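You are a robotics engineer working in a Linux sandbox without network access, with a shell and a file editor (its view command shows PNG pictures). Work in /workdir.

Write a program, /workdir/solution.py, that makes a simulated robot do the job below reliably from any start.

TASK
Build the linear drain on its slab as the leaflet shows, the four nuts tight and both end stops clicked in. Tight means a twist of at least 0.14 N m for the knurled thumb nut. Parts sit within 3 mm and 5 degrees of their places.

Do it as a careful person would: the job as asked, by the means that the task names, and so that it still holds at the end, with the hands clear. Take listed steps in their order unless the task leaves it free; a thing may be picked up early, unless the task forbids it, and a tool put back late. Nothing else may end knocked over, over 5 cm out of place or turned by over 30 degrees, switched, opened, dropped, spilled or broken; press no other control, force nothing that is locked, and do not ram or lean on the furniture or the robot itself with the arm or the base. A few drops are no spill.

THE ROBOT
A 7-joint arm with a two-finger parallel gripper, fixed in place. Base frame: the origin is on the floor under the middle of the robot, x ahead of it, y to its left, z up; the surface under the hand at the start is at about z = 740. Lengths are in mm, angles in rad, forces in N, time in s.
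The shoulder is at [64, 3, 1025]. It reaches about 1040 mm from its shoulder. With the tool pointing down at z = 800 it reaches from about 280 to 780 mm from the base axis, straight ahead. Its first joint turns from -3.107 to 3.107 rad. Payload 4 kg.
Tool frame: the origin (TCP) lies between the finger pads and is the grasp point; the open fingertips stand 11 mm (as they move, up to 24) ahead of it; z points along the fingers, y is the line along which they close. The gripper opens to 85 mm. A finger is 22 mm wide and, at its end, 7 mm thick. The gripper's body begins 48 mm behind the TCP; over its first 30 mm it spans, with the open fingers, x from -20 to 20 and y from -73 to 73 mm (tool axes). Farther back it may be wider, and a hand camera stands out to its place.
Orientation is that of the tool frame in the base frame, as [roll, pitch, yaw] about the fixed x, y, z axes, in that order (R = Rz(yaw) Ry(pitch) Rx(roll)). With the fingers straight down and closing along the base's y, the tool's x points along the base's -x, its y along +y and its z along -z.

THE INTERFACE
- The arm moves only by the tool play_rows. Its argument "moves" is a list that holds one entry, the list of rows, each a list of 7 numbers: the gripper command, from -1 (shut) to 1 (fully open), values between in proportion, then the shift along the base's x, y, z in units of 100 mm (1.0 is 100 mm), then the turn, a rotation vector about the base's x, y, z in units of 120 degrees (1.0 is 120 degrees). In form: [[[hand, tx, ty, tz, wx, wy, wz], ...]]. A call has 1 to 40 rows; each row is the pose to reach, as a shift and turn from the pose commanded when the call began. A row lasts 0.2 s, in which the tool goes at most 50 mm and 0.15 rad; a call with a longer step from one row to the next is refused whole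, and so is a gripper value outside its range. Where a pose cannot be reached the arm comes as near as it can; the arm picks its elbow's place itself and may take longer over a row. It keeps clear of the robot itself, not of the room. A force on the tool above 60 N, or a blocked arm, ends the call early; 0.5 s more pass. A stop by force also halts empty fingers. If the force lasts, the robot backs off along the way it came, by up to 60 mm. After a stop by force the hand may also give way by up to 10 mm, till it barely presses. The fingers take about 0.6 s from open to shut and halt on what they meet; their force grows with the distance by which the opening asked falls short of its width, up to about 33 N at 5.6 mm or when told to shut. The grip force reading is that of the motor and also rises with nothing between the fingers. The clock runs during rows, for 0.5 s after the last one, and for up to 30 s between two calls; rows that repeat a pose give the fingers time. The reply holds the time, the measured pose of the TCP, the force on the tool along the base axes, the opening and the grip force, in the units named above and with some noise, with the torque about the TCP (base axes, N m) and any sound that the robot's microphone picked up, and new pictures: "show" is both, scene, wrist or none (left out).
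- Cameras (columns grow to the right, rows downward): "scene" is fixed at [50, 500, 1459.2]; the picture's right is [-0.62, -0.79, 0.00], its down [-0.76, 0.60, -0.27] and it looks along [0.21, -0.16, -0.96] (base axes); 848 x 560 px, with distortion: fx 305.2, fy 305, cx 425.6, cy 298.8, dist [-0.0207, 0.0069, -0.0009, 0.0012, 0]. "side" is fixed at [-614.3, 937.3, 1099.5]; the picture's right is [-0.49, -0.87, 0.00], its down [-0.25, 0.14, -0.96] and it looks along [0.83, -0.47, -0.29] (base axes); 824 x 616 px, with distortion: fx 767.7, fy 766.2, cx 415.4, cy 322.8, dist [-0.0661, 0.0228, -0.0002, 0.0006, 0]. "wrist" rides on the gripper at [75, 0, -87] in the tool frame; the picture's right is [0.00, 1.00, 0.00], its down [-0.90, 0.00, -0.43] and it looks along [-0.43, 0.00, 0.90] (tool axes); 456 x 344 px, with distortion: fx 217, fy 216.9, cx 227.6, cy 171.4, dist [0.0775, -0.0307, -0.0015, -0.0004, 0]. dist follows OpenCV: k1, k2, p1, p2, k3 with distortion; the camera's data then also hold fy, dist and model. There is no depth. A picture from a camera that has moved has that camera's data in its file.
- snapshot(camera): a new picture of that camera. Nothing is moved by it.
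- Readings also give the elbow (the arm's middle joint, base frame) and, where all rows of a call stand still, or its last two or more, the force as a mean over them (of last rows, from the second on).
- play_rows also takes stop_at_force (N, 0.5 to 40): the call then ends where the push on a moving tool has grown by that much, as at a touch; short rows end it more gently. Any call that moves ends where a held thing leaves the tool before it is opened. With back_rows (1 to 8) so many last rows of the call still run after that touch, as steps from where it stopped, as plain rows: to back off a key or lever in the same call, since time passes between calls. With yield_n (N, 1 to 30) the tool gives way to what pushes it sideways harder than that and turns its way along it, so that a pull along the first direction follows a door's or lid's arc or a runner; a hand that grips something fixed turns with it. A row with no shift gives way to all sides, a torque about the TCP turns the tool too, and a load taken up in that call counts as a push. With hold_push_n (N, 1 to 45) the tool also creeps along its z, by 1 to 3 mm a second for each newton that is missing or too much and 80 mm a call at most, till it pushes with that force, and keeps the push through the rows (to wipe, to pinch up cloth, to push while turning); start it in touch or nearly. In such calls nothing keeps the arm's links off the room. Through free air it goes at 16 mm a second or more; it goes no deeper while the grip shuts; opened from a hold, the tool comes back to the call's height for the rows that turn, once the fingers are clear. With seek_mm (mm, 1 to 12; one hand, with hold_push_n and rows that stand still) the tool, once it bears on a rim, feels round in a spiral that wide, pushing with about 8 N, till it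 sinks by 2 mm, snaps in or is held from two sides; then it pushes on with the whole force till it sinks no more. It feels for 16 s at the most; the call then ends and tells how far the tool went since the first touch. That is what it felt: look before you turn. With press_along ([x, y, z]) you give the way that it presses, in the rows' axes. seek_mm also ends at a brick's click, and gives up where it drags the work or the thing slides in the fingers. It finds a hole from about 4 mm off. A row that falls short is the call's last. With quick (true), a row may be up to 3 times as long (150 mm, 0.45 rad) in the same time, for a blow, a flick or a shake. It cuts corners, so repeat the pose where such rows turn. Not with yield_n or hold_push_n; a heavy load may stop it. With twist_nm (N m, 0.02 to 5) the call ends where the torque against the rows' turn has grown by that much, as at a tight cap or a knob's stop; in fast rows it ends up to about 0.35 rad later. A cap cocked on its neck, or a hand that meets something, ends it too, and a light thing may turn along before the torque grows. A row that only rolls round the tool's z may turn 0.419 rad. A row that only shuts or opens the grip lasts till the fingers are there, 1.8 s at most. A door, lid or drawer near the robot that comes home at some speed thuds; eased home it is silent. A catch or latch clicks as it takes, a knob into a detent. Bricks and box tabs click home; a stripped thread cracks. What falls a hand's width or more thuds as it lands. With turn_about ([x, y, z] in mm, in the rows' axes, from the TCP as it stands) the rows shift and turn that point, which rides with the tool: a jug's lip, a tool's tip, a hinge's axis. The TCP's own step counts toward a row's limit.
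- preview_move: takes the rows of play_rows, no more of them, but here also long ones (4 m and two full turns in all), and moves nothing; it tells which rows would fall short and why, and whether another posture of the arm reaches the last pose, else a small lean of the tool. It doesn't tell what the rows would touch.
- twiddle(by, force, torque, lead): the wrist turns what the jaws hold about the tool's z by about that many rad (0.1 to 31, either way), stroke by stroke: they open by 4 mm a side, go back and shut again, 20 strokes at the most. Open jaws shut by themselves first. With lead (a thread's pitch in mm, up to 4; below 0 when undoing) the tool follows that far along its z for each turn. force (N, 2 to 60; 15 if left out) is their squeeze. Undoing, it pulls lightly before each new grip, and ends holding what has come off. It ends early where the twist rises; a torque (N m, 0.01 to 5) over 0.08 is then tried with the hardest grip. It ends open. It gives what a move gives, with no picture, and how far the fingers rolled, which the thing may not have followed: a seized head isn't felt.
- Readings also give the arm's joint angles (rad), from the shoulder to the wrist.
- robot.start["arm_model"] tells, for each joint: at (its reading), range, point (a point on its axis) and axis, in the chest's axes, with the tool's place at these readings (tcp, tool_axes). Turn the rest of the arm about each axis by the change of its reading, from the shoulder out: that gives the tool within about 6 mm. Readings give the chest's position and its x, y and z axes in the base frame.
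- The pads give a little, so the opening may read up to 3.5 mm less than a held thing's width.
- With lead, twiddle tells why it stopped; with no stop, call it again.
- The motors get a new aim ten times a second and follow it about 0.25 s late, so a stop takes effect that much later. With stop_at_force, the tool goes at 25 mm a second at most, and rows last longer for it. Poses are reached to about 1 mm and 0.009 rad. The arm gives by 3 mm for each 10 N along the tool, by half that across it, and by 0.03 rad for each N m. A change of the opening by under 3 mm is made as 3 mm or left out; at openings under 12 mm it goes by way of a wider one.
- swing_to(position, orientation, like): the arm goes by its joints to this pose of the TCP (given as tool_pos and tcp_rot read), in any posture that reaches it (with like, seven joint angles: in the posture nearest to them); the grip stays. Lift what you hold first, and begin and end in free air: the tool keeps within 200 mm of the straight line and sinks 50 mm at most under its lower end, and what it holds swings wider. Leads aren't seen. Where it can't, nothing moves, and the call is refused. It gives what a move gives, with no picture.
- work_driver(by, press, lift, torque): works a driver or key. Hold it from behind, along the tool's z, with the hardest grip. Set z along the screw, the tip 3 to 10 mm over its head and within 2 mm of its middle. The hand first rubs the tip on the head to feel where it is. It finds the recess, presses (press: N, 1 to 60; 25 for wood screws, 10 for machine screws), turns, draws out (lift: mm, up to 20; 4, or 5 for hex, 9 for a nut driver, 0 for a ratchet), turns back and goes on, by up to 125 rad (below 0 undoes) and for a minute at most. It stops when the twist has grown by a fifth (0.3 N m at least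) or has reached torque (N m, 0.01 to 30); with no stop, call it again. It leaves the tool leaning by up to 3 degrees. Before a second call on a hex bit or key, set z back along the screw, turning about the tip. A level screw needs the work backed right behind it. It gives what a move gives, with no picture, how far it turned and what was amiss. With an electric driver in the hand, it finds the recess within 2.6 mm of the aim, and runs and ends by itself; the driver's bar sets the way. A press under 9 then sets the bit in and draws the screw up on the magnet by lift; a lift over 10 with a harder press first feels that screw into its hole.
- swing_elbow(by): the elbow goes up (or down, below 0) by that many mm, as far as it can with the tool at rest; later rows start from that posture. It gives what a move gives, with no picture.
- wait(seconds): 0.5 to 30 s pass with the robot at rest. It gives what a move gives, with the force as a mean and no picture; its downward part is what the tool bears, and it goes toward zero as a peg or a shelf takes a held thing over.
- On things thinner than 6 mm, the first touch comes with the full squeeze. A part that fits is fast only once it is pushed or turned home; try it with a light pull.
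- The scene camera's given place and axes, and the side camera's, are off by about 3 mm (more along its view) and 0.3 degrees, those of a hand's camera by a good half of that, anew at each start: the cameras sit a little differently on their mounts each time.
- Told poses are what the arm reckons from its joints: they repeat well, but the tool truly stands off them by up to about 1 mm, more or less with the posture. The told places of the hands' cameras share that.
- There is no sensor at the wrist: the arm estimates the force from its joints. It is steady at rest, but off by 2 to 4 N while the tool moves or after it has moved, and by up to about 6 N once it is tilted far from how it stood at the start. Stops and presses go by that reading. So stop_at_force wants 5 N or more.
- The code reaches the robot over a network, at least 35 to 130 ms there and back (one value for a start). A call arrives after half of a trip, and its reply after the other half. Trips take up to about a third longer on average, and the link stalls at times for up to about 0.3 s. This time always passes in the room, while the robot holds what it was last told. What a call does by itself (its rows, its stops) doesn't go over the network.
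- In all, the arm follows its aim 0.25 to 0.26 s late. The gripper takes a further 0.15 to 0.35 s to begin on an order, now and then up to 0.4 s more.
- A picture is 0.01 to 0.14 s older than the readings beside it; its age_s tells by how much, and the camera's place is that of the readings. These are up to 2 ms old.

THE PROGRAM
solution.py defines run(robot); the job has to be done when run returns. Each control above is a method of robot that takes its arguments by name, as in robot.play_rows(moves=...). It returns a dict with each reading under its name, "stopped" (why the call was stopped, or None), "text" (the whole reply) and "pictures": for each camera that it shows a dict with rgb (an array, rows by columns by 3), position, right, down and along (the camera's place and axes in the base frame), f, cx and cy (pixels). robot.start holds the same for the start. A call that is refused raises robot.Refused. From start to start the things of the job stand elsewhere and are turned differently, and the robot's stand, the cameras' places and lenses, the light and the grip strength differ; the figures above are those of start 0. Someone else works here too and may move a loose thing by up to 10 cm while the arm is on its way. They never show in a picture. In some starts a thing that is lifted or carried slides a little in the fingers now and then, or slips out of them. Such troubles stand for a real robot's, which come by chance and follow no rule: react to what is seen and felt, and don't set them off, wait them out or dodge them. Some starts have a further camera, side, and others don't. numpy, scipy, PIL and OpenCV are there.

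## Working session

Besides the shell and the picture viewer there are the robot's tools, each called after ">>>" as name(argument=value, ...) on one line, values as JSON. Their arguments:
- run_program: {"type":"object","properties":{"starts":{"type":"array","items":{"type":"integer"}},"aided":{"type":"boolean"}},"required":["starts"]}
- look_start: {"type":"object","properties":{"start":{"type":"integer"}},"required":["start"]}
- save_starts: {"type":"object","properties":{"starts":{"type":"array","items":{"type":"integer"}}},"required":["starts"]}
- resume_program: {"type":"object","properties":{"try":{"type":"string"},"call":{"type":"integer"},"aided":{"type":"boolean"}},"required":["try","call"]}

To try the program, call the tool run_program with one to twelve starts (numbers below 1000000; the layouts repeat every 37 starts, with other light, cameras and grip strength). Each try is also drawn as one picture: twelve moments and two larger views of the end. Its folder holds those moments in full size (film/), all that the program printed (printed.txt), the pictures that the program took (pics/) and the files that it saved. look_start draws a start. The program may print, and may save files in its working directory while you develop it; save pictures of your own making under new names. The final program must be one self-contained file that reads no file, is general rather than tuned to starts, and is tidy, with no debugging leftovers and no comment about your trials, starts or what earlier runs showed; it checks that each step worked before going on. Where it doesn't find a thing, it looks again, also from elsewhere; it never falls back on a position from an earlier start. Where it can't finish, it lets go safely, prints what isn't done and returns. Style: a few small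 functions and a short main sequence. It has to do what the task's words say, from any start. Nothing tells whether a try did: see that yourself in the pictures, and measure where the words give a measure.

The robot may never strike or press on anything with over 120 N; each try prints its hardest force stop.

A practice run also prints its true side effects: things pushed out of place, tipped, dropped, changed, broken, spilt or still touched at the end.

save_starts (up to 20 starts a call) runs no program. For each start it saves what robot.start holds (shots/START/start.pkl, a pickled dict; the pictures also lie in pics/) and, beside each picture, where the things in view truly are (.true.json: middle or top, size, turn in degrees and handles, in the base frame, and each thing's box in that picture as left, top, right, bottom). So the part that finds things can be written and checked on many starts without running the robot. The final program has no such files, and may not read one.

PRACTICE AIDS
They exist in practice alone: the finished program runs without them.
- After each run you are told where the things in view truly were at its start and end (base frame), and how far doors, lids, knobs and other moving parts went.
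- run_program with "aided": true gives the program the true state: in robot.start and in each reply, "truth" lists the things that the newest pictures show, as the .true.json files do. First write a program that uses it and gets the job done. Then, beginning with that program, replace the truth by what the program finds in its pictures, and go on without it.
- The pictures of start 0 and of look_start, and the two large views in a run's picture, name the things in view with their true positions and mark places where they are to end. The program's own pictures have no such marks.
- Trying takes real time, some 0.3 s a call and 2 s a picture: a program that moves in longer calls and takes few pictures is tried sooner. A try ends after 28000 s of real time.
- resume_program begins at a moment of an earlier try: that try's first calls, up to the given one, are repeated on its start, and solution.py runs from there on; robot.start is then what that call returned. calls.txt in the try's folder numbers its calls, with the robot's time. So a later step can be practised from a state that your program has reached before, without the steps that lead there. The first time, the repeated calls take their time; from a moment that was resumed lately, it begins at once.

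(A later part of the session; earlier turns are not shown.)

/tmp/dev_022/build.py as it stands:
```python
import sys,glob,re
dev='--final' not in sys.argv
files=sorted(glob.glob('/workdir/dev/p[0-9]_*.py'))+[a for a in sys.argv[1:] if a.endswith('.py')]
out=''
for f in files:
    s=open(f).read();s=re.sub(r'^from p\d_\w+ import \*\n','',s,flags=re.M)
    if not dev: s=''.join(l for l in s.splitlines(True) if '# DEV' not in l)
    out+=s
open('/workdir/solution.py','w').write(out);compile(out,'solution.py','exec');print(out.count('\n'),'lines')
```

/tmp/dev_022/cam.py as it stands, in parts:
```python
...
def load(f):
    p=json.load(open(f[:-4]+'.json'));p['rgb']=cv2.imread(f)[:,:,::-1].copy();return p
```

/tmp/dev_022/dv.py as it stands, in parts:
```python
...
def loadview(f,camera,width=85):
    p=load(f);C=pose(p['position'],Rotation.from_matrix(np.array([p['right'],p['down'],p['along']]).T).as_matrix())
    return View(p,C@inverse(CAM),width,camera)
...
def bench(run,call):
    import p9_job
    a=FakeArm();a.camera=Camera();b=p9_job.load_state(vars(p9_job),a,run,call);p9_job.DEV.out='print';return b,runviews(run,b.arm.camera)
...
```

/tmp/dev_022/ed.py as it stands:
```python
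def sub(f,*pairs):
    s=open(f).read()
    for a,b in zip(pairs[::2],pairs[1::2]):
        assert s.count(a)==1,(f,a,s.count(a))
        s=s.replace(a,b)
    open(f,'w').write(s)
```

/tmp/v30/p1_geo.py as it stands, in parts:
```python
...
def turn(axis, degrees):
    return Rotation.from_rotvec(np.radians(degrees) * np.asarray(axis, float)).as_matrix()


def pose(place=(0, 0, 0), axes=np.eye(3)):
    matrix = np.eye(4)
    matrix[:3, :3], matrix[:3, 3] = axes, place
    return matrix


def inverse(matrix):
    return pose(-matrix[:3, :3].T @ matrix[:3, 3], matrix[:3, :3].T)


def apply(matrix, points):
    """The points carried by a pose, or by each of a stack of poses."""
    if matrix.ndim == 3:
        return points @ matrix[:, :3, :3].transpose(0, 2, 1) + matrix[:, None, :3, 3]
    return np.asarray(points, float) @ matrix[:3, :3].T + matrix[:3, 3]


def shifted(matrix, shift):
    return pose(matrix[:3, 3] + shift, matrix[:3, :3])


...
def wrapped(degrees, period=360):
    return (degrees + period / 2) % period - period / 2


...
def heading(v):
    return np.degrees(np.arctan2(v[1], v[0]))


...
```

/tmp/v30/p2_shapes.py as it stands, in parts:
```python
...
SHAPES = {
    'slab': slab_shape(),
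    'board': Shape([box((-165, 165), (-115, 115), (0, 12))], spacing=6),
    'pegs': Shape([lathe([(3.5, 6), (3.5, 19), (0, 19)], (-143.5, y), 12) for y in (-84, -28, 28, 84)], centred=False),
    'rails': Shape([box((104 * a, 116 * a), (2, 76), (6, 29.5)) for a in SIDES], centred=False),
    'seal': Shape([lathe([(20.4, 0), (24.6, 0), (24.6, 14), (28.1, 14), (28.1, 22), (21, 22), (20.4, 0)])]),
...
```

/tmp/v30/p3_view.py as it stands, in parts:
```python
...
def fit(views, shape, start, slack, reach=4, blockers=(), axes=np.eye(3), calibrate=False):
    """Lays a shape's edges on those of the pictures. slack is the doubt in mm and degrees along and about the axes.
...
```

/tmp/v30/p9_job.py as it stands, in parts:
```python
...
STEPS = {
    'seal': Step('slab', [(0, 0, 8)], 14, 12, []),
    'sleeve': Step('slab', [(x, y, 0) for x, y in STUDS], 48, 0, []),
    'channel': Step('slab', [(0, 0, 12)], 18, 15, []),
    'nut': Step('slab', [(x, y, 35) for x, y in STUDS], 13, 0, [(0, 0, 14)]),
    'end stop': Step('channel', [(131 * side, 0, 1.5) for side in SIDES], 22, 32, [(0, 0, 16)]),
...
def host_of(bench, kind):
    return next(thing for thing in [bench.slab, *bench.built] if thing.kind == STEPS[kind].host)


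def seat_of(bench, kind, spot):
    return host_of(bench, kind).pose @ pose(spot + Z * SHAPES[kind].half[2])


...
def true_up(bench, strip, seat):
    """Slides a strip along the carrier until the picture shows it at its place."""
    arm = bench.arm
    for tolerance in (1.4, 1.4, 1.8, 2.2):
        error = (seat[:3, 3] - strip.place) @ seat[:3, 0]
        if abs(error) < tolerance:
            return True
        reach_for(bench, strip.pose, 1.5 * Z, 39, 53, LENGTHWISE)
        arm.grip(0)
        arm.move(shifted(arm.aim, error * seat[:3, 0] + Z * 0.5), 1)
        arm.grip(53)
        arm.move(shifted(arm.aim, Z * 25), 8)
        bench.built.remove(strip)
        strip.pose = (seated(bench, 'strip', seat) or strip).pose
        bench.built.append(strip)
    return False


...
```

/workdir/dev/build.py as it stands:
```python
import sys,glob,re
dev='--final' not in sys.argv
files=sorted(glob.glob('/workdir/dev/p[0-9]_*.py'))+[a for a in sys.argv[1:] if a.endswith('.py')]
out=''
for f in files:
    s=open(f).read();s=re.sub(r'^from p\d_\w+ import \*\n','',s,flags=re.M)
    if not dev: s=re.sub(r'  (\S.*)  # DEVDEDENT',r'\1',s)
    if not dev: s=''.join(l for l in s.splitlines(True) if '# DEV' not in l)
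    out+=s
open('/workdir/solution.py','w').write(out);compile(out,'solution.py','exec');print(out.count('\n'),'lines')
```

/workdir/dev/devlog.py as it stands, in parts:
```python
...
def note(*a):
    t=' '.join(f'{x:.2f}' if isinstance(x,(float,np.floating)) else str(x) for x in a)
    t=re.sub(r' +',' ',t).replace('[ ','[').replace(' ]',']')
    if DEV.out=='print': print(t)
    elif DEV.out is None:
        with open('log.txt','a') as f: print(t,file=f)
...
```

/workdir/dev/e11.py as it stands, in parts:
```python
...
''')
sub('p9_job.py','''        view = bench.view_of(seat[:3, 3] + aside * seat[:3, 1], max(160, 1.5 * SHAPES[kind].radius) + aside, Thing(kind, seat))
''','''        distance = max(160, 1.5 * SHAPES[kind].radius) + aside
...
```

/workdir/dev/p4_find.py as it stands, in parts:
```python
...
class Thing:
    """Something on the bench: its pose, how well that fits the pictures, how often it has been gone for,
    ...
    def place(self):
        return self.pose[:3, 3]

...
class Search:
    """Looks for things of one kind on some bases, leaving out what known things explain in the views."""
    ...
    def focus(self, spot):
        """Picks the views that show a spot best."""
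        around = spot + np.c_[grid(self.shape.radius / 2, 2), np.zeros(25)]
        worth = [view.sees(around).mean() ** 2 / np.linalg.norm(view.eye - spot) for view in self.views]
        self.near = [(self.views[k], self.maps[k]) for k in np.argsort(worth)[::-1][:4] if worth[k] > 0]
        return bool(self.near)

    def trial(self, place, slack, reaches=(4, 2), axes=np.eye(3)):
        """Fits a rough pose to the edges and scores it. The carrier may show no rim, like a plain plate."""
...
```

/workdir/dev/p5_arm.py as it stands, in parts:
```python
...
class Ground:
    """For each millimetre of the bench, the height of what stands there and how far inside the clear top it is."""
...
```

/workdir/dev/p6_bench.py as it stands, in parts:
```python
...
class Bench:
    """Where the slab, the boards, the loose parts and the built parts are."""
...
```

```bash
cd /workdir/dev; cat > t78.py <<'E'
from t70 import *
import io,contextlib
with contextlib.redirect_stdout(io.StringIO()): from t76 import R,A
E=[]
for s in R:
    cam,sp=pickle.load(open(f'cal{s}.pkl','rb'));b=Bench(None);b.slab=Thing('slab',sp)
    for k,st in STEPS.items():
        for spot in st.spots: b.built.append(Thing(k,seat_of(b,k,spot)))
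    v=loadview(sorted(glob.glob(f'/workdir/runs/036_start{s}/pics/*_wrist.png'))[-1],cam)
    seal,sl,ch,br,tr,si,ca,st=R[s];c=np.mean(sl,0);L=lambda p:A@(np.array(p[:2])-c)
    seen=sp
    for reach in (4,2): seen,bo,_=fit([v],b.slab.shape,seen,(1.5,1.5,0.1,0,0,.4),reach,b.built)
    chan=[t for t in b.built if t.kind=='channel'][0];cs=chan.pose
    for reach in (4,2): cs,bc,_=fit([v],chan.shape,cs,(1.5,1.5,0.2,0,0,.5),reach,[t for t in b.built if t is not chan])
    true=np.array(sorted([L(p) for p in st],key=lambda q:q[0]))-[[-81.5,0],[0,0],[81.5,0]];got=[];got2=[]
    for t in sorted([t for t in b.built if t.kind=='strip'],key=lambda t:L(t.place)[0]):
        se=Search([v],'strip',Ground(sp[:3,3]-20*Z),[b.slab]+[o for o in b.built if o.kind!='strip']);se.focus(t.place)
        f=max((se.trial(shifted(t.pose,a*t.pose[:3,0]),(1.5,1.5,.2,0,0,1.5)) for a in (0,2.5,-2.5)),key=lambda o:o.score)
        got.append(apply(inverse(sp),f.place)[:2]-apply(inverse(sp),t.place)[:2]);got2.append(apply(inverse(seen),f.place)[:2]-apply(inverse(sp),t.place)[:2])
    f=lambda a:' '.join(f'({x:+.1f},{y:+.1f})' for x,y in np.reshape(a,(-1,2)))
    print(s,'slab0 err',f(L(sp[:3,3])),'slab now err',f(L(seen[:3,3])),f'{bo:.2f}','chan err',f(L(cs[:3,3])-L(ch)),'true',f(true),'| vs survey',f(np.array(got)-true),'| vs same pic',f(np.array(got2)-true))
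    E.append([np.array(got)-true,np.array(got2)-true])
E=np.array(E);print('mean',E.mean(0).round(2).tolist());print('sd',E.std(0).round(2).tolist())
E
python3 t78.py
```

```text
172 slab0 err (-0.5,-1.2) slab now err (-0.4,-1.3) 0.87 chan err (-0.9,-1.4) true (+0.4,+1.2) (-1.2,+0.5) (-0.0,-0.2) | vs survey (+1.1,-1.3) (-0.6,-0.3) (+0.3,-0.3) | vs same pic (+1.1,-1.4) (-0.6,-0.2) (+0.2,-0.1)
169 slab0 err (-1.7,+1.0) slab now err (-1.0,+0.5) 0.87 chan err (-1.0,-0.2) true (+0.4,+0.5) (+0.2,-0.2) (+0.7,+1.2) | vs survey (+0.8,-1.0) (+0.9,+0.4) (+0.7,-1.9) | vs same pic (+0.1,-0.6) (+0.2,+0.9) (+0.0,-1.2)
175 slab0 err (+0.4,-1.3) slab now err (+0.3,-1.8) 0.80 chan err (-0.1,-2.2) true (-0.9,-0.7) (-1.8,+0.7) (-0.5,+1.4) | vs survey (-0.4,-0.3) (-0.5,-0.5) (-1.2,-1.2) | vs same pic (-0.3,+0.3) (-0.5,+0.0) (-1.1,-0.9)
176 slab0 err (-1.9,+0.9) slab now err (-1.0,+0.9) 0.86 chan err (-0.6,+0.4) true (-1.6,+2.8) (+1.1,+0.7) (+0.9,+1.4) | vs survey (+1.7,-1.3) (+1.2,-0.1) (+1.0,-1.1) | vs same pic (+0.8,-1.7) (+0.4,-0.1) (+0.1,-0.7)
177 slab0 err (+0.1,+0.4) slab now err (+0.4,+0.3) 0.88 chan err (+1.2,-0.1) true (+1.1,+1.6) (+0.2,+1.6) (-0.7,+0.2) | vs survey (-0.2,-1.1) (+1.2,-1.3) (+1.4,-0.1) | vs same pic (-0.5,-1.0) (+0.8,-1.2) (+1.1,+0.1)
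178 slab0 err (+0.3,-0.0) slab now err (+0.8,-0.5) 0.89 chan err (+1.7,-0.4) true (+1.2,+0.7) (+1.1,-1.4) (+2.3,-2.1) | vs survey (+0.7,-0.6) (+1.4,+1.0) (+0.4,+2.3) | vs same pic (+0.3,-0.4) (+1.0,+1.4) (-0.0,+2.9)
179 slab0 err (-0.2,+0.3) slab now err (-0.0,+0.0) 0.88 chan err (+0.7,+0.4) true (-1.1,+1.9) (+0.9,+1.9) (+0.7,+1.2) | vs survey (+1.2,-1.6) (+0.6,-1.6) (+0.9,-0.7) | vs same pic (+1.0,-1.2) (+0.4,-1.3) (+0.7,-0.6)
180 slab0 err (-0.3,+0.1) slab now err (+0.7,-0.2) 0.88 chan err (+1.6,-0.3) true (-1.2,-0.7) (+0.0,+0.0) (-0.9,-0.0) | vs survey (+2.1,+0.3) (+1.5,+0.1) (+2.6,+0.3) | vs same pic (+1.1,+0.4) (+0.6,+0.3) (+1.6,+0.6)
181 slab0 err (-0.5,+1.2) slab now err (-0.6,+0.2) 0.87 chan err (-0.5,+0.1) true (+0.7,-0.2) (+1.2,-0.2) (+1.1,-0.9) | vs survey (+0.7,+0.1) (+0.5,+0.1) (+0.8,+0.4) | vs same pic (+0.8,+1.0) (+0.6,+1.1) (+0.8,+1.5)
182 slab0 err (-0.5,+0.1) slab now err (-0.5,-0.1) 0.87 chan err (-0.6,-0.6) true (-1.4,+1.9) (-0.9,+1.9) (-1.1,+1.2) | vs survey (-0.4,-1.1) (-0.9,-1.1) (-0.6,-0.6) | vs same pic (-0.3,-0.9) (-0.8,-0.9) (-0.5,-0.4)
183 slab0 err (-0.1,-0.3) slab now err (+0.3,-0.5) 0.89 chan err (+0.3,-0.7) true (+1.8,-1.9) (+0.9,-0.5) (+0.7,+0.2) | vs survey (-1.0,+0.6) (+0.5,+0.0) (+0.6,-0.8) | vs same pic (-1.4,+0.8) (+0.2,+0.2) (+0.3,-0.6)
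184 slab0 err (+0.1,-0.1) slab now err (+0.1,+0.0) 0.85 chan err (+0.6,+0.0) true (+1.2,+1.1) (+0.4,+1.1) (-0.5,+1.1) | vs survey (+0.1,+0.1) (+0.1,-0.1) (+1.4,-0.3) | vs same pic (+0.2,-0.1) (+0.1,-0.2) (+1.4,-0.4)
mean [[[0.54, -0.62], [0.5, -0.29], [0.69, -0.33]], [[0.24, -0.42], [0.19, -0.01], [0.39, 0.03]]]
sd [[[0.89, 0.7], [0.79, 0.7], [0.91, 0.99]], [[0.73, 0.85], [0.55, 0.82], [0.75, 1.11]]]
```

```bash
cd /workdir/dev; cp p9_job.py /tmp/p9_036.py; python3 - <<'E'
from ed import sub
sub('p9_job.py',
'''    """Slides a strip along the carrier until the picture shows it at its place."""
    arm = bench.arm
    for tolerance in (1.4, 1.4, 1.8, 2.2):
        error = (seat[:3, 3] - strip.place) @ seat[:3, 0]
        if abs(error) < tolerance:
            return True
''',
'''    """Slides a strip until the picture shows it midway between its places by the carrier and by the slab,
    which differ by the play of the parts under it."""
    arm, by_slab = bench.arm, bench.slab.pose @ inverse(host_of(bench, 'strip').pose) @ seat
    seat = shifted(seat, (by_slab - seat)[:3, 3] * (0.5, 0.5, 0))
    for tolerance in (1.0, 1.3, 1.9, 2.6):
        error = (seat[:3, 3] - strip.place) * (1, 1, 0)
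        if np.linalg.norm(error) < tolerance:
            return True
''',
'''shifted(arm.aim, error * seat[:3, 0] + Z * 0.5)''','''shifted(arm.aim, error + Z * 0.5)''')
E
cat > t79.py <<'E'
# dry run of true_up with an arm that only records
from t70 import *
import p9_job
class A:
    aim=pose()
    def grip(s,w): pass
    def move(s,g,*a,**k): print('  move',(g-s.aim)[:3,3]);s.aim=g
b=Bench(A());b.slab=Thing('slab',pose((290,487,760),turn(Z,-45)))
for k,st in STEPS.items():
    if k!='strip':
        for spot in st.spots: b.built.append(Thing(k,seat_of(b,k,spot)))
c=b.built[-1];c.pose=shifted(c.pose,np.array([1.2,1.7,0]))@pose(axes=turn(Z,-.5))
p9_job.reach_for=lambda *a:None
p9_job.seated=lambda b,k,seat:Thing(k,seat)
for spot in STEPS['strip'].spots:
    seat=seat_of(b,'strip',spot);t=Thing('strip',shifted(seat,.5*X));b.built.append(t)
    print(spot,true_up(b,t,seat),'slab',apply(inverse(b.slab.pose),t.place),'carrier',apply(inverse(c.pose),t.place))
E
python3 t79.py
cat > t80.py <<'E'
# how well the carrier is measured in the picture taken after it was laid in
from t70 import *
import io,contextlib
with contextlib.redirect_stdout(io.StringIO()): from t76 import R,A
for s in R:
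    cam,sp=pickle.load(open(f'cal{s}.pkl','rb'));b=Bench(None);b.slab=Thing('slab',sp)
    for k,st in STEPS.items():
        if k not in('strip','carrier'):
            for spot in st.spots: b.built.append(Thing(k,seat_of(b,k,spot)))
    seat=seat_of(b,'carrier',(0,0,23));seal,sl,ch,br,tr,si,ca,st=R[s];c=np.mean(sl,0);L=lambda p:A@(np.array(p[:2])-c)
    for f in sorted(glob.glob(f'/workdir/runs/036_start{s}/pics/*_wrist.png'))[-35:]:
        j=json.load(open(f[:-3]+'json'))
        if abs(np.linalg.norm(j['position']-seat[:3,3])-max(160,1.5*SHAPES['carrier'].radius))<4:
            v=loadview(f,cam);se=Search([v],'carrier',Ground(sp[:3,3]-20*Z),[b.slab,*b.built]);se.focus(seat[:3,3])
            t=se.trial(seat,(1.5,1.5,.2,0,0,1.5))
            if t.score>.6: print(s,f[-13:-10],f'{t.score:.2f} seen from slab',apply(inverse(sp),t.place)[:2].round(1),'true',L(ca).round(1),'yaw',round(heading(t.pose[:3,0])-heading(sp[:3,0]),1),wrapped(ca[2]+45,180))
E
python3 t80.py
```

```text
  move [-0.85 -0.6   0.5 ]
  move [ 0.  0. 25.]
(81.5, 0, 0.3) True slab [81.32  0.67 69.3 ] carrier [81.68 -0.67  6.3 ]
  move [-1.35 -1.1   0.5 ]
  move [ 0.  0. 25.]
(-81.5, 0, 0.3) True slab [-81.68   1.38  69.3 ] carrier [-81.31  -1.38   6.3 ]
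  move [-1.1  -0.85  0.5 ]
  move [ 0.  0. 25.]
(0, 0, 0.3) True slab [-0.18  1.03 69.3 ] carrier [ 0.19 -1.02  6.3 ]
172 514 1.00 seen from slab [-0.4 -1. ] true [-1.2  0.5] yaw -0.5 -1.0
169 544 0.98 seen from slab [ 1.5 -0.7] true [-0.5  0.5] yaw 0.5 0.0
175 573 0.84 seen from slab [-1.3  0.5] true [-1.8  0.7] yaw 0.5 1.0
176 530 0.97 seen from slab [1.5 2.2] true [-0.4  2.1] yaw -0.3 0.0
177 555 1.00 seen from slab [0.2 0.8] true [-1.9  0.9] yaw -0.1 0.0
178 481 1.00 seen from slab [ 1.7 -0.7] true [ 1.8 -0.7] yaw -1.1 -1.0
178 516 0.87 seen from slab [0.9 0.4] true [ 1.8 -0.7] yaw -0.5 -1.0
179 536 0.99 seen from slab [1.2 0.4] true [0.2 1.2] yaw -0.2 0.0
180 505 0.96 seen from slab [1.4 0.8] true [-1.4  0. ] yaw 0.0 0.0
181 492 0.98 seen from slab [ 2.1 -0.7] true [-0.2 -0.2] yaw -0.2 0.0
182 575 0.99 seen from slab [-0.8  0.2] true [-0.9  1.9] yaw 0.1 0.0
183 581 0.88 seen from slab [ 1.8 -0.4] true [ 0.9 -0.5] yaw 0.5 1.0
183 597 0.87 seen from slab [ 2.  -0.6] true [ 0.9 -0.5] yaw 0.5 1.0
184 557 0.92 seen from slab [-0.1  0.3] true [-1.1  1.1] yaw -0.1 0.0
```

```bash
cd /workdir/dev; python3 build.py --final; cd ..; diff /tmp/final_036.py solution.py; awk 'length>120' solution.py | wc -l; grep -c "DEV\|note(" solution.py; cp solution.py /tmp/final_037.py
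```

```text
1688 lines
1602,1606c1602,1608
<     """Slides a strip along the carrier until the picture shows it at its place."""
<     arm = bench.arm
<     for tolerance in (1.4, 1.4, 1.8, 2.2):
<         error = (seat[:3, 3] - strip.place) @ seat[:3, 0]
<         if abs(error) < tolerance:
---
>     """Slides a strip until the picture shows it midway between its places by the carrier and by the slab,
>     which differ by the play of the parts under it."""
>     arm, by_slab = bench.arm, bench.slab.pose @ inverse(host_of(bench, 'strip').pose) @ seat
>     seat = shifted(seat, (by_slab - seat)[:3, 3] * (0.5, 0.5, 0))
>     for tolerance in (1.0, 1.3, 1.9, 2.6):
>         error = (seat[:3, 3] - strip.place) * (1, 1, 0)
>         if np.linalg.norm(error) < tolerance:
1610c1612
<         arm.move(shifted(arm.aim, error * seat[:3, 0] + Z * 0.5), 1)
---
>         arm.move(shifted(arm.aim, error + Z * 0.5), 1)
0
0
```

>>> run_program(starts=[185,186,187,188,189,190,191,192,193,194,195,196])

```text
start 185: the program ran to its end; ended at 1966 s after 553 calls; force stops 0; side effects: none; picture: runs/037_start185/film.png
truly, at the start (base frame, mm): outlet seal middle [312.0, 330.0, 763.0], turned 62.0 degrees; height sleeve middle [231.0, 237.0, 768.0], turned 31.0 degrees; height sleeve middle [282.0, 209.0, 768.0], turned -45.0 degrees; height sleeve middle [305.0, 170.0, 768.0], turned -62.0 degrees; height sleeve middle [368.0, 113.0, 768.0], turned 87.0 degrees; drain channel middle [-81.0, 747.0, 779.0], turned 43.0 degrees; support bridge middle [451.0, 298.0, 766.0], turned -45.0 degrees; support bridge middle [520.0, 234.0, 760.0], turned 90.0 degrees; odour trap middle [382.0, 269.0, 765.0], turned -45.0 degrees; hair sieve middle [435.0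, 216.0, 767.0], turned -45.0 degrees; tile carrier middle [2.0, 659.0, 756.0], turned 43.0 degrees; stone strip middle [435.0, 428.0, 758.0], turned 45.0 degrees; stone strip middle [488.0, 375.0, 758.0], turned 45.0 degrees; stone strip middle [549.0, 299.0, 758.0], turned -38.0 degrees; knurled thumb nut middle [276.0, 282.0, 766.0], turned -45.0 degrees; knurled thumb nut middle [334.0, 236.0, 763.0], turned 11.0 degrees
truly, at the end (base frame, mm): outlet seal middle [184.0, 524.0, 779.0], turned 75.0 degrees; height sleeve middle [164.0, 623.0, 776.0], turned 60.0 degrees; height sleeve middle [84.0, 544.0, 776.0], turned 0.0 degrees; height sleeve middle [204.0, 423.0, 776.0], turned -24.0 degrees; height sleeve middle [284.0, 503.0, 776.0], turned 129.0 degrees; drain channel middle [184.0, 524.0, 795.0], turned 135.0 degrees; support bridge middle [234.0, 475.0, 809.0], turned -45.0 degrees; support bridge middle [134.0, 574.0, 809.0], turned 135.0 degrees; odour trap middle [183.0, 524.0, 790.0], turned -45.0 degrees; hair sieve middle [183.0, 523.0, 803.0], turned -9.0 degrees; tile carrier middle [184.0, 525.0, 823.0], turned 135.0 degrees; stone strip middle [184.0, 524.0, 829.0], turned 136.0 degrees; stone strip middle [125.0, 583.0, 829.0], turned 135.0 degrees; stone strip middle [242.0, 468.0, 829.0], turned 136.0 degrees; knurled thumb nut middle [204.0, 423.0, 809.0], turned -51.0 degrees; knurled thumb nut middle [84.0, 543.0, 809.0], turned -8.0 degrees
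The drain is built.

start 186: the program ran to its end; ended at 1823 s after 507 calls; force stops 0; side effects: none; picture: runs/037_start186/film.png
truly, at the start (base frame, mm): outlet seal middle [470.0, 180.0, 763.0], turned -45.0 degrees; height sleeve middle [485.0, 266.0, 756.0], turned 72.0 degrees; height sleeve middle [424.0, 67.0, 768.0], turned -45.0 degrees; height sleeve middle [504.0, -29.0, 768.0], turned -128.0 degrees; height sleeve middle [604.0, 33.0, 756.0], turned -175.0 degrees; drain channel middle [56.0, 600.0, 779.0], turned 44.0 degrees; support bridge middle [593.0, 157.0, 766.0], turned -45.0 degrees; support bridge middle [632.0, 117.0, 766.0], turned -45.0 degrees; odour trap middle [366.0, 98.0, 765.0], turned -161.0 degrees; hair sieve middle [576.0, 74.0, 767.0], turned -45.0 degrees; tile carrier middle [191.0, 568.0, 756.0], turned -140.0 degrees; stone strip middle [576.0, 286.0, 758.0], turned 45.0 degrees; stone strip middle [629.0, 233.0, 758.0], turned 45.0 degrees; stone strip middle [682.0, 180.0, 758.0], turned 45.0 degrees; knurled thumb nut middle [418.0, 141.0, 766.0], turned -45.0 degrees; knurled thumb nut middle [457.0, 101.0, 766.0], turned -45.0 degrees
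truly, at the end (base frame, mm): outlet seal middle [326.0, 382.0, 779.0], turned -7.0 degrees; height sleeve middle [306.0, 481.0, 776.0], turned 167.0 degrees; height sleeve middle [426.0, 361.0, 776.0], turned -15.0 degrees; height sleeve middle [345.0, 281.0, 776.0], turned -92.0 degrees; height sleeve middle [226.0, 401.0, 776.0], turned -92.0 degrees; drain channel middle [326.0, 382.0, 795.0], turned 135.0 degrees; support bridge middle [276.0, 433.0, 809.0], turned -45.0 degrees; support bridge middle [375.0, 333.0, 809.0], turned -45.0 degrees; odour trap middle [326.0, 382.0, 790.0], turned -136.0 degrees; hair sieve middle [326.0, 383.0, 803.0], turned 2.0 degrees; tile carrier middle [326.0, 384.0, 823.0], turned -45.0 degrees; stone strip middle [269.0, 440.0, 829.0], turned 135.0 degrees; stone strip middle [327.0, 383.0, 829.0], turned 135.0 degrees; stone strip middle [383.0, 326.0, 829.0], turned -45.0 degrees; knurled thumb nut middle [306.0, 482.0, 809.0], turned -32.0 degrees; knurled thumb nut middle [345.0, 281.0, 809.0], turned -38.0 degrees
The drain is built.

start 187: the program ran to its end; ended at 1799 s after 504 calls; force stops 0; side effects: none; picture: runs/037_start187/film.png
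truly, at the start (base frame, mm): outlet seal middle [400.0, 322.0, 763.0], turned -45.0 degrees; height sleeve middle [286.0, 261.0, 768.0], turned 7.0 degrees; height sleeve middle [453.0, 107.0, 768.0], turned -64.0 degrees; height sleeve middle [422.0, 414.0, 756.0], turned -96.0 degrees; height sleeve middle [389.0, 194.0, 768.0], turned -41.0 degrees; drain channel middle [-14.0, 751.0, 779.0], turned 44.0 degrees; support bridge middle [522.0, 298.0, 766.0], turned -45.0 degrees; support bridge middle [561.0, 259.0, 766.0], turned -45.0 degrees; odour trap middle [453.0, 269.0, 765.0], turned -45.0 degrees; hair sieve middle [519.0, 192.0, 767.0], turned 45.0 degrees; tile carrier middle [32.0, 638.0, 756.0], turned -135.0 degrees; stone strip middle [506.0, 428.0, 758.0], turned 45.0 degrees; stone strip middle [559.0, 375.0, 758.0], turned 45.0 degrees; stone strip middle [612.0, 322.0, 758.0], turned 45.0 degrees; knurled thumb nut middle [347.0, 282.0, 766.0], turned -45.0 degrees; knurled thumb nut middle [387.0, 243.0, 766.0], turned -45.0 degrees
truly, at the end (base frame, mm): outlet seal middle [255.0, 523.0, 779.0], turned -16.0 degrees; height sleeve middle [275.0, 423.0, 776.0], turned 17.0 degrees; height sleeve middle [234.0, 623.0, 776.0], turned -12.0 degrees; height sleeve middle [155.0, 543.0, 776.0], turned -142.0 degrees; height sleeve middle [354.0, 503.0, 776.0], turned -19.0 degrees; drain channel middle [255.0, 523.0, 795.0], turned 135.0 degrees; support bridge middle [305.0, 474.0, 809.0], turned -45.0 degrees; support bridge middle [205.0, 572.0, 809.0], turned -45.0 degrees; odour trap middle [255.0, 523.0, 790.0], turned -36.0 degrees; hair sieve middle [255.0, 523.0, 803.0], turned 85.0 degrees; tile carrier middle [255.0, 524.0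, 823.0], turned -45.0 degrees; stone strip middle [255.0, 524.0, 829.0], turned 135.0 degrees; stone strip middle [198.0, 580.0, 829.0], turned 136.0 degrees; stone strip middle [313.0, 467.0, 829.0], turned 135.0 degrees; knurled thumb nut middle [355.0, 503.0, 809.0], turned -49.0 degrees; knurled thumb nut middle [274.0, 423.0, 809.0], turned -45.0 degrees
The drain is built.

start 188: the program ran to its end; ended at 1914 s after 554 calls; force stops 0; side effects: none; picture: runs/037_start188/film.png
truly, at the start (base frame, mm): outlet seal middle [435.0, 286.0, 763.0], turned -45.0 degrees; height sleeve middle [603.0, 148.0, 748.0], turned 44.0 degrees; height sleeve middle [435.0, 124.0, 768.0], turned -93.0 degrees; height sleeve middle [303.0, 253.0, 748.0], turned -138.0 degrees; height sleeve middle [361.0, 156.0, 756.0], turned -57.0 degrees; drain channel middle [28.0, 728.0, 779.0], turned 44.0 degrees; support bridge middle [557.0, 263.0, 766.0], turned -45.0 degrees; support bridge middle [597.0, 223.0, 766.0], turned -45.0 degrees; odour trap middle [488.0, 233.0, 765.0], turned -45.0 degrees; hair sieve middle [541.0, 180.0, 767.0], turned -45.0 degrees; tile carrier middle [112.0, 641.0, 756.0], turned 44.0 degrees; stone strip middle [541.0, 392.0, 758.0], turned 45.0 degrees; stone strip middle [594.0, 339.0, 758.0], turned 45.0 degrees; stone strip middle [647.0, 286.0, 758.0], turned 45.0 degrees; knurled thumb nut middle [383.0, 247.0, 766.0], turned -45.0 degrees; knurled thumb nut middle [422.0, 207.0, 766.0], turned -45.0 degrees
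truly, at the end (base frame, mm): outlet seal middle [290.0, 488.0, 779.0], turned -13.0 degrees; height sleeve middle [191.0, 507.0, 776.0], turned 85.0 degrees; height sleeve middle [390.0, 468.0, 776.0], turned -42.0 degrees; height sleeve middle [270.0, 587.0, 776.0], turned -105.0 degrees; height sleeve middle [311.0, 388.0, 776.0], turned -29.0 degrees; drain channel middle [290.0, 489.0, 795.0], turned 135.0 degrees; support bridge middle [341.0, 439.0, 809.0], turned -45.0 degrees; support bridge middle [240.0, 538.0, 809.0], turned -45.0 degrees; odour trap middle [291.0, 489.0, 790.0], turned -21.0 degrees; hair sieve middle [290.0, 489.0, 803.0], turned -11.0 degrees; tile carrier middle [291.0, 489.0, 823.0], turned 135.0 degrees; stone strip middle [233.0, 546.0, 829.0], turned 135.0 degrees; stone strip middle [350.0, 431.0, 829.0], turned 135.0 degrees; stone strip middle [291.0, 489.0, 829.0], turned 135.0 degrees; knurled thumb nut middle [391.0, 468.0, 809.0], turned -43.0 degrees; knurled thumb nut middle [270.0, 588.0, 809.0], turned -33.0 degrees
Trying again, as the sleeve has moved.
The drain is built.

start 189: the program ran to its end; ended at 1996 s after 590 calls; force stops 0; side effects: none; picture: runs/037_start189/film.png
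truly, at the start (base frame, mm): outlet seal middle [506.0, 216.0, 763.0], turned -45.0 degrees; height sleeve middle [564.0, 373.0, 748.0], turned 42.0 degrees; height sleeve middle [414.0, 165.0, 768.0], turned -135.0 degrees; height sleeve middle [499.0, 63.0, 768.0], turned -45.0 degrees; height sleeve middle [453.0, 63.0, 756.0], turned -135.0 degrees; drain channel middle [124.0, 673.0, 779.0], turned 44.0 degrees; support bridge middle [628.0, 192.0, 766.0], turned -45.0 degrees; support bridge middle [650.0, 168.0, 766.0], turned -54.0 degrees; odour trap middle [559.0, 163.0, 765.0], turned -45.0 degrees; hair sieve middle [643.0, 65.0, 759.0], turned 0.0 degrees; tile carrier middle [207.0, 587.0, 756.0], turned 44.0 degrees; stone strip middle [612.0, 322.0, 758.0], turned 45.0 degrees; stone strip middle [665.0, 269.0, 758.0], turned 45.0 degrees; stone strip middle [718.0, 216.0, 758.0], turned 45.0 degrees; knurled thumb nut middle [453.0, 176.0, 766.0], turned -45.0 degrees; knurled thumb nut middle [493.0, 136.0, 766.0], turned -45.0 degrees
truly, at the end (base frame, mm): outlet seal middle [360.0, 417.0, 779.0], turned -19.0 degrees; height sleeve middle [261.0, 437.0, 776.0], turned -73.0 degrees; height sleeve middle [381.0, 317.0, 776.0], turned -124.0 degrees; height sleeve middle [461.0, 397.0, 776.0], turned -16.0 degrees; height sleeve middle [341.0, 517.0, 776.0], turned -92.0 degrees; drain channel middle [360.0, 417.0, 795.0], turned 135.0 degrees; support bridge middle [310.0, 466.0, 809.0], turned -45.0 degrees; support bridge middle [409.0, 368.0, 809.0], turned -45.0 degrees; odour trap middle [360.0, 418.0, 790.0], turned -9.0 degrees; hair sieve middle [360.0, 418.0, 803.0], turned 126.0 degrees; tile carrier middle [359.0, 417.0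, 823.0], turned 136.0 degrees; stone strip middle [359.0, 417.0, 829.0], turned 136.0 degrees; stone strip middle [418.0, 360.0, 829.0], turned -44.0 degrees; stone strip middle [302.0, 474.0, 829.0], turned 136.0 degrees; knurled thumb nut middle [461.0, 398.0, 809.0], turned -47.0 degrees; knurled thumb nut middle [381.0, 317.0, 809.0], turned -47.0 degrees
Trying again, as the bridge has moved.
Trying again, as the carrier is not in the fingers.
The drain is built.

start 190: the program ran to its end; ended at 2237 s after 675 calls; force stops 0; side effects: none; picture: runs/037_start190/film.png
truly, at the start (base frame, mm): outlet seal middle [470.0, 322.0, 763.0], turned -45.0 degrees; height sleeve middle [328.0, 274.0, 748.0], turned -120.0 degrees; height sleeve middle [414.0, 202.0, 768.0], turned -34.0 degrees; height sleeve middle [702.0, 241.0, 748.0], turned 49.0 degrees; height sleeve middle [520.0, 117.0, 768.0], turned -115.0 degrees; drain channel middle [59.0, 760.0, 779.0], turned 47.0 degrees; support bridge middle [622.0, 177.0, 748.0], turned -32.0 degrees; support bridge middle [632.0, 259.0, 766.0], turned -45.0 degrees; odour trap middle [414.0, 159.0, 759.0], turned -44.0 degrees; hair sieve middle [576.0, 216.0, 767.0], turned -45.0 degrees; tile carrier middle [147.0, 677.0, 756.0], turned 47.0 degrees; stone strip middle [576.0, 428.0, 758.0], turned 45.0 degrees; stone strip middle [629.0, 375.0, 758.0], turned 45.0 degrees; stone strip middle [682.0, 322.0, 758.0], turned 45.0 degrees; knurled thumb nut middle [418.0, 282.0, 766.0], turned -45.0 degrees; knurled thumb nut middle [458.0, 243.0, 766.0], turned -45.0 degrees
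truly, at the end (base frame, mm): outlet seal middle [325.0, 523.0, 779.0], turned -25.0 degrees; height sleeve middle [305.0, 623.0, 776.0], turned 120.0 degrees; height sleeve middle [345.0, 422.0, 776.0], turned -31.0 degrees; height sleeve middle [226.0, 543.0, 776.0], turned 118.0 degrees; height sleeve middle [425.0, 503.0, 776.0], turned -47.0 degrees; drain channel middle [326.0, 524.0, 795.0], turned 135.0 degrees; support bridge middle [276.0, 573.0, 809.0], turned -45.0 degrees; support bridge middle [375.0, 474.0, 809.0], turned -45.0 degrees; odour trap middle [326.0, 524.0, 790.0], turned -87.0 degrees; hair sieve middle [325.0, 524.0, 803.0], turned -8.0 degrees; tile carrier middle [326.0, 524.0, 823.0], turned 135.0 degrees; stone strip middle [268.0, 582.0, 829.0], turned 135.0 degrees; stone strip middle [384.0, 466.0, 829.0], turned 135.0 degrees; stone strip middle [326.0, 525.0, 829.0], turned 135.0 degrees; knurled thumb nut middle [225.0, 543.0, 809.0], turned -37.0 degrees; knurled thumb nut middle [426.0, 503.0, 809.0], turned -34.0 degrees
Trying again, as the sleeve is not in the fingers.
Trying again, as the bridge is not in the fingers.
Trying again, as the strip is not in the fingers.
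Trying again, as the strip is not in the fingers.
The drain is built.

start 191: the program ran to its end; ended at 2097 s after 615 calls; force stops 0; side effects: none; picture: runs/037_start191/film.png
truly, at the start (base frame, mm): outlet seal middle [576.0, 286.0, 763.0], turned -45.0 degrees; height sleeve middle [517.0, 177.0, 768.0], turned -164.0 degrees; height sleeve middle [521.0, 117.0, 748.0], turned -47.0 degrees; height sleeve middle [595.0, 385.0, 748.0], turned 46.0 degrees; height sleeve middle [680.0, 109.0, 756.0], turned 126.0 degrees; drain channel middle [224.0, 753.0, 777.0], turned -136.0 degrees; support bridge middle [699.0, 263.0, 766.0], turned -45.0 degrees; support bridge middle [738.0, 223.0, 766.0], turned -45.0 degrees; odour trap middle [629.0, 233.0, 765.0], turned -45.0 degrees; hair sieve middle [682.0, 180.0, 767.0], turned -45.0 degrees; tile carrier middle [251.0, 634.0, 756.0], turned 44.0 degrees; stone strip middle [682.0, 392.0, 758.0], turned 45.0 degrees; stone strip middle [735.0, 339.0, 758.0], turned 45.0 degrees; stone strip middle [788.0, 286.0, 758.0], turned 45.0 degrees; knurled thumb nut middle [524.0, 247.0, 766.0], turned -45.0 degrees; knurled thumb nut middle [564.0, 207.0, 766.0], turned -45.0 degrees
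truly, at the end (base frame, mm): outlet seal middle [431.0, 487.0, 779.0], turned -15.0 degrees; height sleeve middle [532.0, 467.0, 776.0], turned -149.0 degrees; height sleeve middle [411.0, 587.0, 776.0], turned 16.0 degrees; height sleeve middle [330.0, 507.0, 776.0], turned 61.0 degrees; height sleeve middle [451.0, 386.0, 776.0], turned 156.0 degrees; drain channel middle [430.0, 487.0, 795.0], turned -45.0 degrees; support bridge middle [381.0, 537.0, 809.0], turned -45.0 degrees; support bridge middle [480.0, 438.0, 809.0], turned -45.0 degrees; odour trap middle [431.0, 487.0, 790.0], turned -29.0 degrees; hair sieve middle [430.0, 486.0, 803.0], turned 3.0 degrees; tile carrier middle [432.0, 487.0, 823.0], turned 135.0 degrees; stone strip middle [431.0, 487.0, 829.0], turned 135.0 degrees; stone strip middle [374.0, 545.0, 829.0], turned 135.0 degrees; stone strip middle [489.0, 430.0, 829.0], turned 135.0 degrees; knurled thumb nut middle [531.0, 466.0, 809.0], turned -46.0 degrees; knurled thumb nut middle [450.0, 386.0, 809.0], turned -43.0 degrees
Trying again, as the bridge does not go into its seat.
The drain is built.

start 192: the program ran to its end; ended at 2214 s after 669 calls; force stops 0; side effects: none; picture: runs/037_start192/film.png
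truly, at the start (base frame, mm): outlet seal middle [523.0, 267.0, 763.0], turned 140.0 degrees; height sleeve middle [436.0, 197.0, 768.0], turned -71.0 degrees; height sleeve middle [431.0, 124.0, 748.0], turned 136.0 degrees; height sleeve middle [519.0, 100.0, 768.0], turned -18.0 degrees; height sleeve middle [590.0, 47.0, 768.0], turned -169.0 degrees; drain channel middle [127.0, 676.0, 779.0], turned 45.0 degrees; support bridge middle [663.0, 228.0, 766.0], turned -45.0 degrees; support bridge middle [703.0, 188.0, 766.0], turned -45.0 degrees; odour trap middle [594.0, 198.0, 765.0], turned -45.0 degrees; hair sieve middle [689.0, 86.0, 757.0], turned -141.0 degrees; tile carrier middle [212.0, 591.0, 756.0], turned 45.0 degrees; stone strip middle [647.0, 357.0, 758.0], turned 45.0 degrees; stone strip middle [700.0, 304.0, 758.0], turned 45.0 degrees; stone strip middle [783.0, 219.0, 757.0], turned -43.0 degrees; knurled thumb nut middle [474.0, 225.0, 763.0], turned -14.0 degrees; knurled thumb nut middle [528.0, 172.0, 766.0], turned -45.0 degrees
truly, at the end (base frame, mm): outlet seal middle [397.0, 453.0, 779.0], turned 167.0 degrees; height sleeve middle [417.0, 352.0, 776.0], turned -56.0 degrees; height sleeve middle [297.0, 472.0, 776.0], turned -74.0 degrees; height sleeve middle [377.0, 552.0, 776.0], turned 36.0 degrees; height sleeve middle [497.0, 432.0, 776.0], turned -129.0 degrees; drain channel middle [397.0, 453.0, 795.0], turned 135.0 degrees; support bridge middle [446.0, 404.0, 809.0], turned -45.0 degrees; support bridge middle [347.0, 504.0, 809.0], turned -45.0 degrees; odour trap middle [397.0, 453.0, 790.0], turned -11.0 degrees; hair sieve middle [397.0, 452.0, 803.0], turned 47.0 degrees; tile carrier middle [397.0,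 455.0, 823.0], turned -45.0 degrees; stone strip middle [454.0, 397.0, 829.0], turned 135.0 degrees; stone strip middle [340.0, 512.0, 829.0], turned 135.0 degrees; stone strip middle [398.0, 453.0, 829.0], turned -46.0 degrees; knurled thumb nut middle [377.0, 553.0, 809.0], turned -72.0 degrees; knurled thumb nut middle [416.0, 352.0, 809.0], turned -48.0 degrees
Trying again, as the carrier is not fast in its seat.
Trying again, as the carrier is not fast in its seat.
The drain is built.

start 193: the program ran to its end; ended at 1768 s after 488 calls; force stops 0; side effects: none; picture: runs/037_start193/film.png
truly, at the start (base frame, mm): outlet seal middle [435.0, 286.0, 763.0], turned -45.0 degrees; height sleeve middle [476.0, 103.0, 768.0], turned -34.0 degrees; height sleeve middle [388.0, 173.0, 768.0], turned -45.0 degrees; height sleeve middle [599.0, 374.0, 768.0], turned -43.0 degrees; height sleeve middle [512.0, 82.0, 756.0], turned -162.0 degrees; drain channel middle [41.0, 740.0, 779.0], turned 46.0 degrees; support bridge middle [557.0, 263.0, 766.0], turned -45.0 degrees; support bridge middle [597.0, 223.0, 766.0], turned -45.0 degrees; odour trap middle [488.0, 233.0, 765.0], turned -45.0 degrees; hair sieve middle [541.0, 180.0, 767.0], turned -45.0 degrees; tile carrier middle [127.0, 657.0, 756.0], turned 46.0 degrees; stone strip middle [541.0, 392.0, 758.0], turned 45.0 degrees; stone strip middle [583.0, 330.0, 758.0], turned 134.0 degrees; stone strip middle [647.0, 286.0, 758.0], turned 45.0 degrees; knurled thumb nut middle [383.0, 247.0, 766.0], turned -45.0 degrees; knurled thumb nut middle [422.0, 207.0, 766.0], turned -45.0 degrees
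truly, at the end (base frame, mm): outlet seal middle [289.0, 489.0, 779.0], turned -29.0 degrees; height sleeve middle [389.0, 469.0, 776.0], turned 12.0 degrees; height sleeve middle [309.0, 388.0, 776.0], turned -17.0 degrees; height sleeve middle [269.0, 589.0, 776.0], turned -4.0 degrees; height sleeve middle [190.0, 508.0, 776.0], turned -102.0 degrees; drain channel middle [290.0, 488.0, 795.0], turned 135.0 degrees; support bridge middle [339.0, 439.0, 809.0], turned -45.0 degrees; support bridge middle [240.0, 538.0, 809.0], turned -45.0 degrees; odour trap middle [289.0, 488.0, 790.0], turned -25.0 degrees; hair sieve middle [289.0, 488.0, 803.0], turned -6.0 degrees; tile carrier middle [290.0, 488.0, 823.0], turned 136.0 degrees; stone strip middle [231.0, 546.0, 829.0], turned 136.0 degrees; stone strip middle [290.0, 488.0, 829.0], turned -44.0 degrees; stone strip middle [349.0, 431.0, 829.0], turned 136.0 degrees; knurled thumb nut middle [309.0, 388.0, 809.0], turned -41.0 degrees; knurled thumb nut middle [390.0, 468.0, 809.0], turned -28.0 degrees
The drain is built.

start 194: the program ran to its end; ended at 1849 s after 518 calls; force stops 0; side effects: none; picture: runs/037_start194/film.png
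truly, at the start (base frame, mm): outlet seal middle [422.0, 350.0, 763.0], turned -43.0 degrees; height sleeve middle [317.0, 339.0, 748.0], turned -133.0 degrees; height sleeve middle [645.0, 273.0, 748.0], turned 47.0 degrees; height sleeve middle [409.0, 213.0, 768.0], turned 133.0 degrees; height sleeve middle [581.0, 207.0, 748.0], turned -128.0 degrees; drain channel middle [27.0, 797.0, 779.0], turned 44.0 degrees; support bridge middle [454.0, 155.0, 766.0], turned 154.0 degrees; support bridge middle [586.0, 293.0, 766.0], turned -43.0 degrees; odour trap middle [477.0, 299.0, 765.0], turned -43.0 degrees; hair sieve middle [532.0, 248.0, 767.0], turned -43.0 degrees; tile carrier middle [110.0, 710.0, 756.0], turned 44.0 degrees; stone strip middle [524.0, 460.0, 758.0], turned 47.0 degrees; stone strip middle [579.0, 409.0, 758.0], turned 47.0 degrees; stone strip middle [634.0, 358.0, 758.0], turned 47.0 degrees; knurled thumb nut middle [371.0, 309.0, 766.0], turned -43.0 degrees; knurled thumb nut middle [412.0, 270.0, 766.0], turned -43.0 degrees
truly, at the end (base frame, mm): outlet seal middle [290.0, 556.0, 779.0], turned -23.0 degrees; height sleeve middle [189.0, 577.0, 776.0], turned -120.0 degrees; height sleeve middle [310.0, 457.0, 776.0], turned 104.0 degrees; height sleeve middle [390.0, 537.0, 776.0], turned 168.0 degrees; height sleeve middle [270.0, 658.0, 776.0], turned -16.0 degrees; drain channel middle [290.0, 556.0, 795.0], turned 135.0 degrees; support bridge middle [340.0, 508.0, 809.0], turned 135.0 degrees; support bridge middle [240.0, 606.0, 809.0], turned -45.0 degrees; odour trap middle [290.0, 556.0, 790.0], turned -31.0 degrees; hair sieve middle [291.0, 556.0, 803.0], turned -10.0 degrees; tile carrier middle [291.0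, 557.0, 823.0], turned 135.0 degrees; stone strip middle [233.0, 614.0, 829.0], turned 135.0 degrees; stone strip middle [348.0, 500.0, 829.0], turned 136.0 degrees; stone strip middle [290.0, 557.0, 829.0], turned 136.0 degrees; knurled thumb nut middle [190.0, 577.0, 809.0], turned -47.0 degrees; knurled thumb nut middle [270.0, 657.0, 809.0], turned -33.0 degrees
The drain is built.

start 195: the program ran to its end; ended at 1922 s after 552 calls; force stops 0; side effects: none; picture: runs/037_start195/film.png
truly, at the start (base frame, mm): outlet seal middle [435.0, 286.0, 763.0], turned -45.0 degrees; height sleeve middle [341.0, 153.0, 748.0], turned 118.0 degrees; height sleeve middle [321.0, 272.0, 748.0], turned 49.0 degrees; height sleeve middle [297.0, 228.0, 748.0], turned 63.0 degrees; height sleeve middle [657.0, 201.0, 748.0], turned 48.0 degrees; drain channel middle [47.0, 732.0, 779.0], turned 45.0 degrees; support bridge middle [557.0, 263.0, 766.0], turned -45.0 degrees; support bridge middle [597.0, 223.0, 766.0], turned -45.0 degrees; odour trap middle [488.0, 233.0, 765.0], turned -45.0 degrees; hair sieve middle [565.0, 163.0, 767.0], turned 71.0 degrees; tile carrier middle [132.0, 648.0, 756.0], turned 45.0 degrees; stone strip middle [541.0, 392.0, 758.0], turned 45.0 degrees; stone strip middle [594.0, 339.0, 758.0], turned 45.0 degrees; stone strip middle [647.0, 286.0, 758.0], turned 45.0 degrees; knurled thumb nut middle [383.0, 247.0, 766.0], turned -45.0 degrees; knurled thumb nut middle [422.0, 207.0, 766.0], turned -45.0 degrees
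truly, at the end (base frame, mm): outlet seal middle [290.0, 488.0, 779.0], turned -31.0 degrees; height sleeve middle [190.0, 508.0, 776.0], turned -107.0 degrees; height sleeve middle [310.0, 388.0, 776.0], turned -164.0 degrees; height sleeve middle [270.0, 588.0, 776.0], turned -61.0 degrees; height sleeve middle [390.0, 468.0, 776.0], turned 57.0 degrees; drain channel middle [290.0, 488.0, 795.0], turned 135.0 degrees; support bridge middle [240.0, 539.0, 809.0], turned -45.0 degrees; support bridge middle [339.0, 439.0, 809.0], turned -45.0 degrees; odour trap middle [290.0, 489.0, 790.0], turned -33.0 degrees; hair sieve middle [289.0, 489.0, 803.0], turned 116.0 degrees; tile carrier middle [290.0, 488.0, 823.0], turned 135.0 degrees; stone strip middle [233.0, 546.0, 829.0], turned 135.0 degrees; stone strip middle [347.0, 430.0, 829.0], turned 135.0 degrees; stone strip middle [290.0, 488.0, 829.0], turned 135.0 degrees; knurled thumb nut middle [390.0, 468.0, 809.0], turned -48.0 degrees; knurled thumb nut middle [310.0, 387.0, 809.0], turned -28.0 degrees
The drain is built.

start 196: the program ran to its end; ended at 1814 s after 493 calls; force stops 0; side effects: none; picture: runs/037_start196/film.png
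truly, at the start (base frame, mm): outlet seal middle [506.0, 357.0, 763.0], turned -45.0 degrees; height sleeve middle [419.0, 284.0, 768.0], turned -45.0 degrees; height sleeve middle [459.0, 244.0, 768.0], turned -45.0 degrees; height sleeve middle [508.0, 170.0, 768.0], turned 168.0 degrees; height sleeve middle [554.0, 124.0, 756.0], turned -11.0 degrees; drain channel middle [99.0, 806.0, 779.0], turned 45.0 degrees; support bridge middle [628.0, 334.0, 766.0], turned -45.0 degrees; support bridge middle [686.0, 277.0, 766.0], turned 137.0 degrees; odour trap middle [559.0, 304.0, 765.0], turned -45.0 degrees; hair sieve middle [612.0, 251.0, 767.0], turned -45.0 degrees; tile carrier middle [184.0, 721.0, 756.0], turned 45.0 degrees; stone strip middle [593.0, 468.0, 758.0], turned 119.0 degrees; stone strip middle [665.0, 410.0, 758.0], turned 45.0 degrees; stone strip middle [718.0, 357.0, 758.0], turned 45.0 degrees; knurled thumb nut middle [453.0, 317.0, 766.0], turned -45.0 degrees; knurled thumb nut middle [493.0, 278.0, 766.0], turned -45.0 degrees
truly, at the end (base frame, mm): outlet seal middle [360.0, 558.0, 779.0], turned -25.0 degrees; height sleeve middle [460.0, 539.0, 776.0], turned -29.0 degrees; height sleeve middle [341.0, 659.0, 776.0], turned -21.0 degrees; height sleeve middle [380.0, 459.0, 776.0], turned -144.0 degrees; height sleeve middle [261.0, 579.0, 776.0], turned 57.0 degrees; drain channel middle [360.0, 558.0, 795.0], turned 135.0 degrees; support bridge middle [311.0, 606.0, 809.0], turned -45.0 degrees; support bridge middle [410.0, 509.0, 809.0], turned 135.0 degrees; odour trap middle [360.0, 558.0, 790.0], turned -26.0 degrees; hair sieve middle [360.0, 558.0, 803.0], turned -11.0 degrees; tile carrier middle [361.0,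 557.0, 823.0], turned 136.0 degrees; stone strip middle [361.0, 558.0, 829.0], turned 136.0 degrees; stone strip middle [303.0, 614.0, 829.0], turned 136.0 degrees; stone strip middle [419.0, 500.0, 829.0], turned 136.0 degrees; knurled thumb nut middle [341.0, 660.0, 809.0], turned -41.0 degrees; knurled thumb nut middle [380.0, 459.0, 809.0], turned -44.0 degrees
The drain is built.
```

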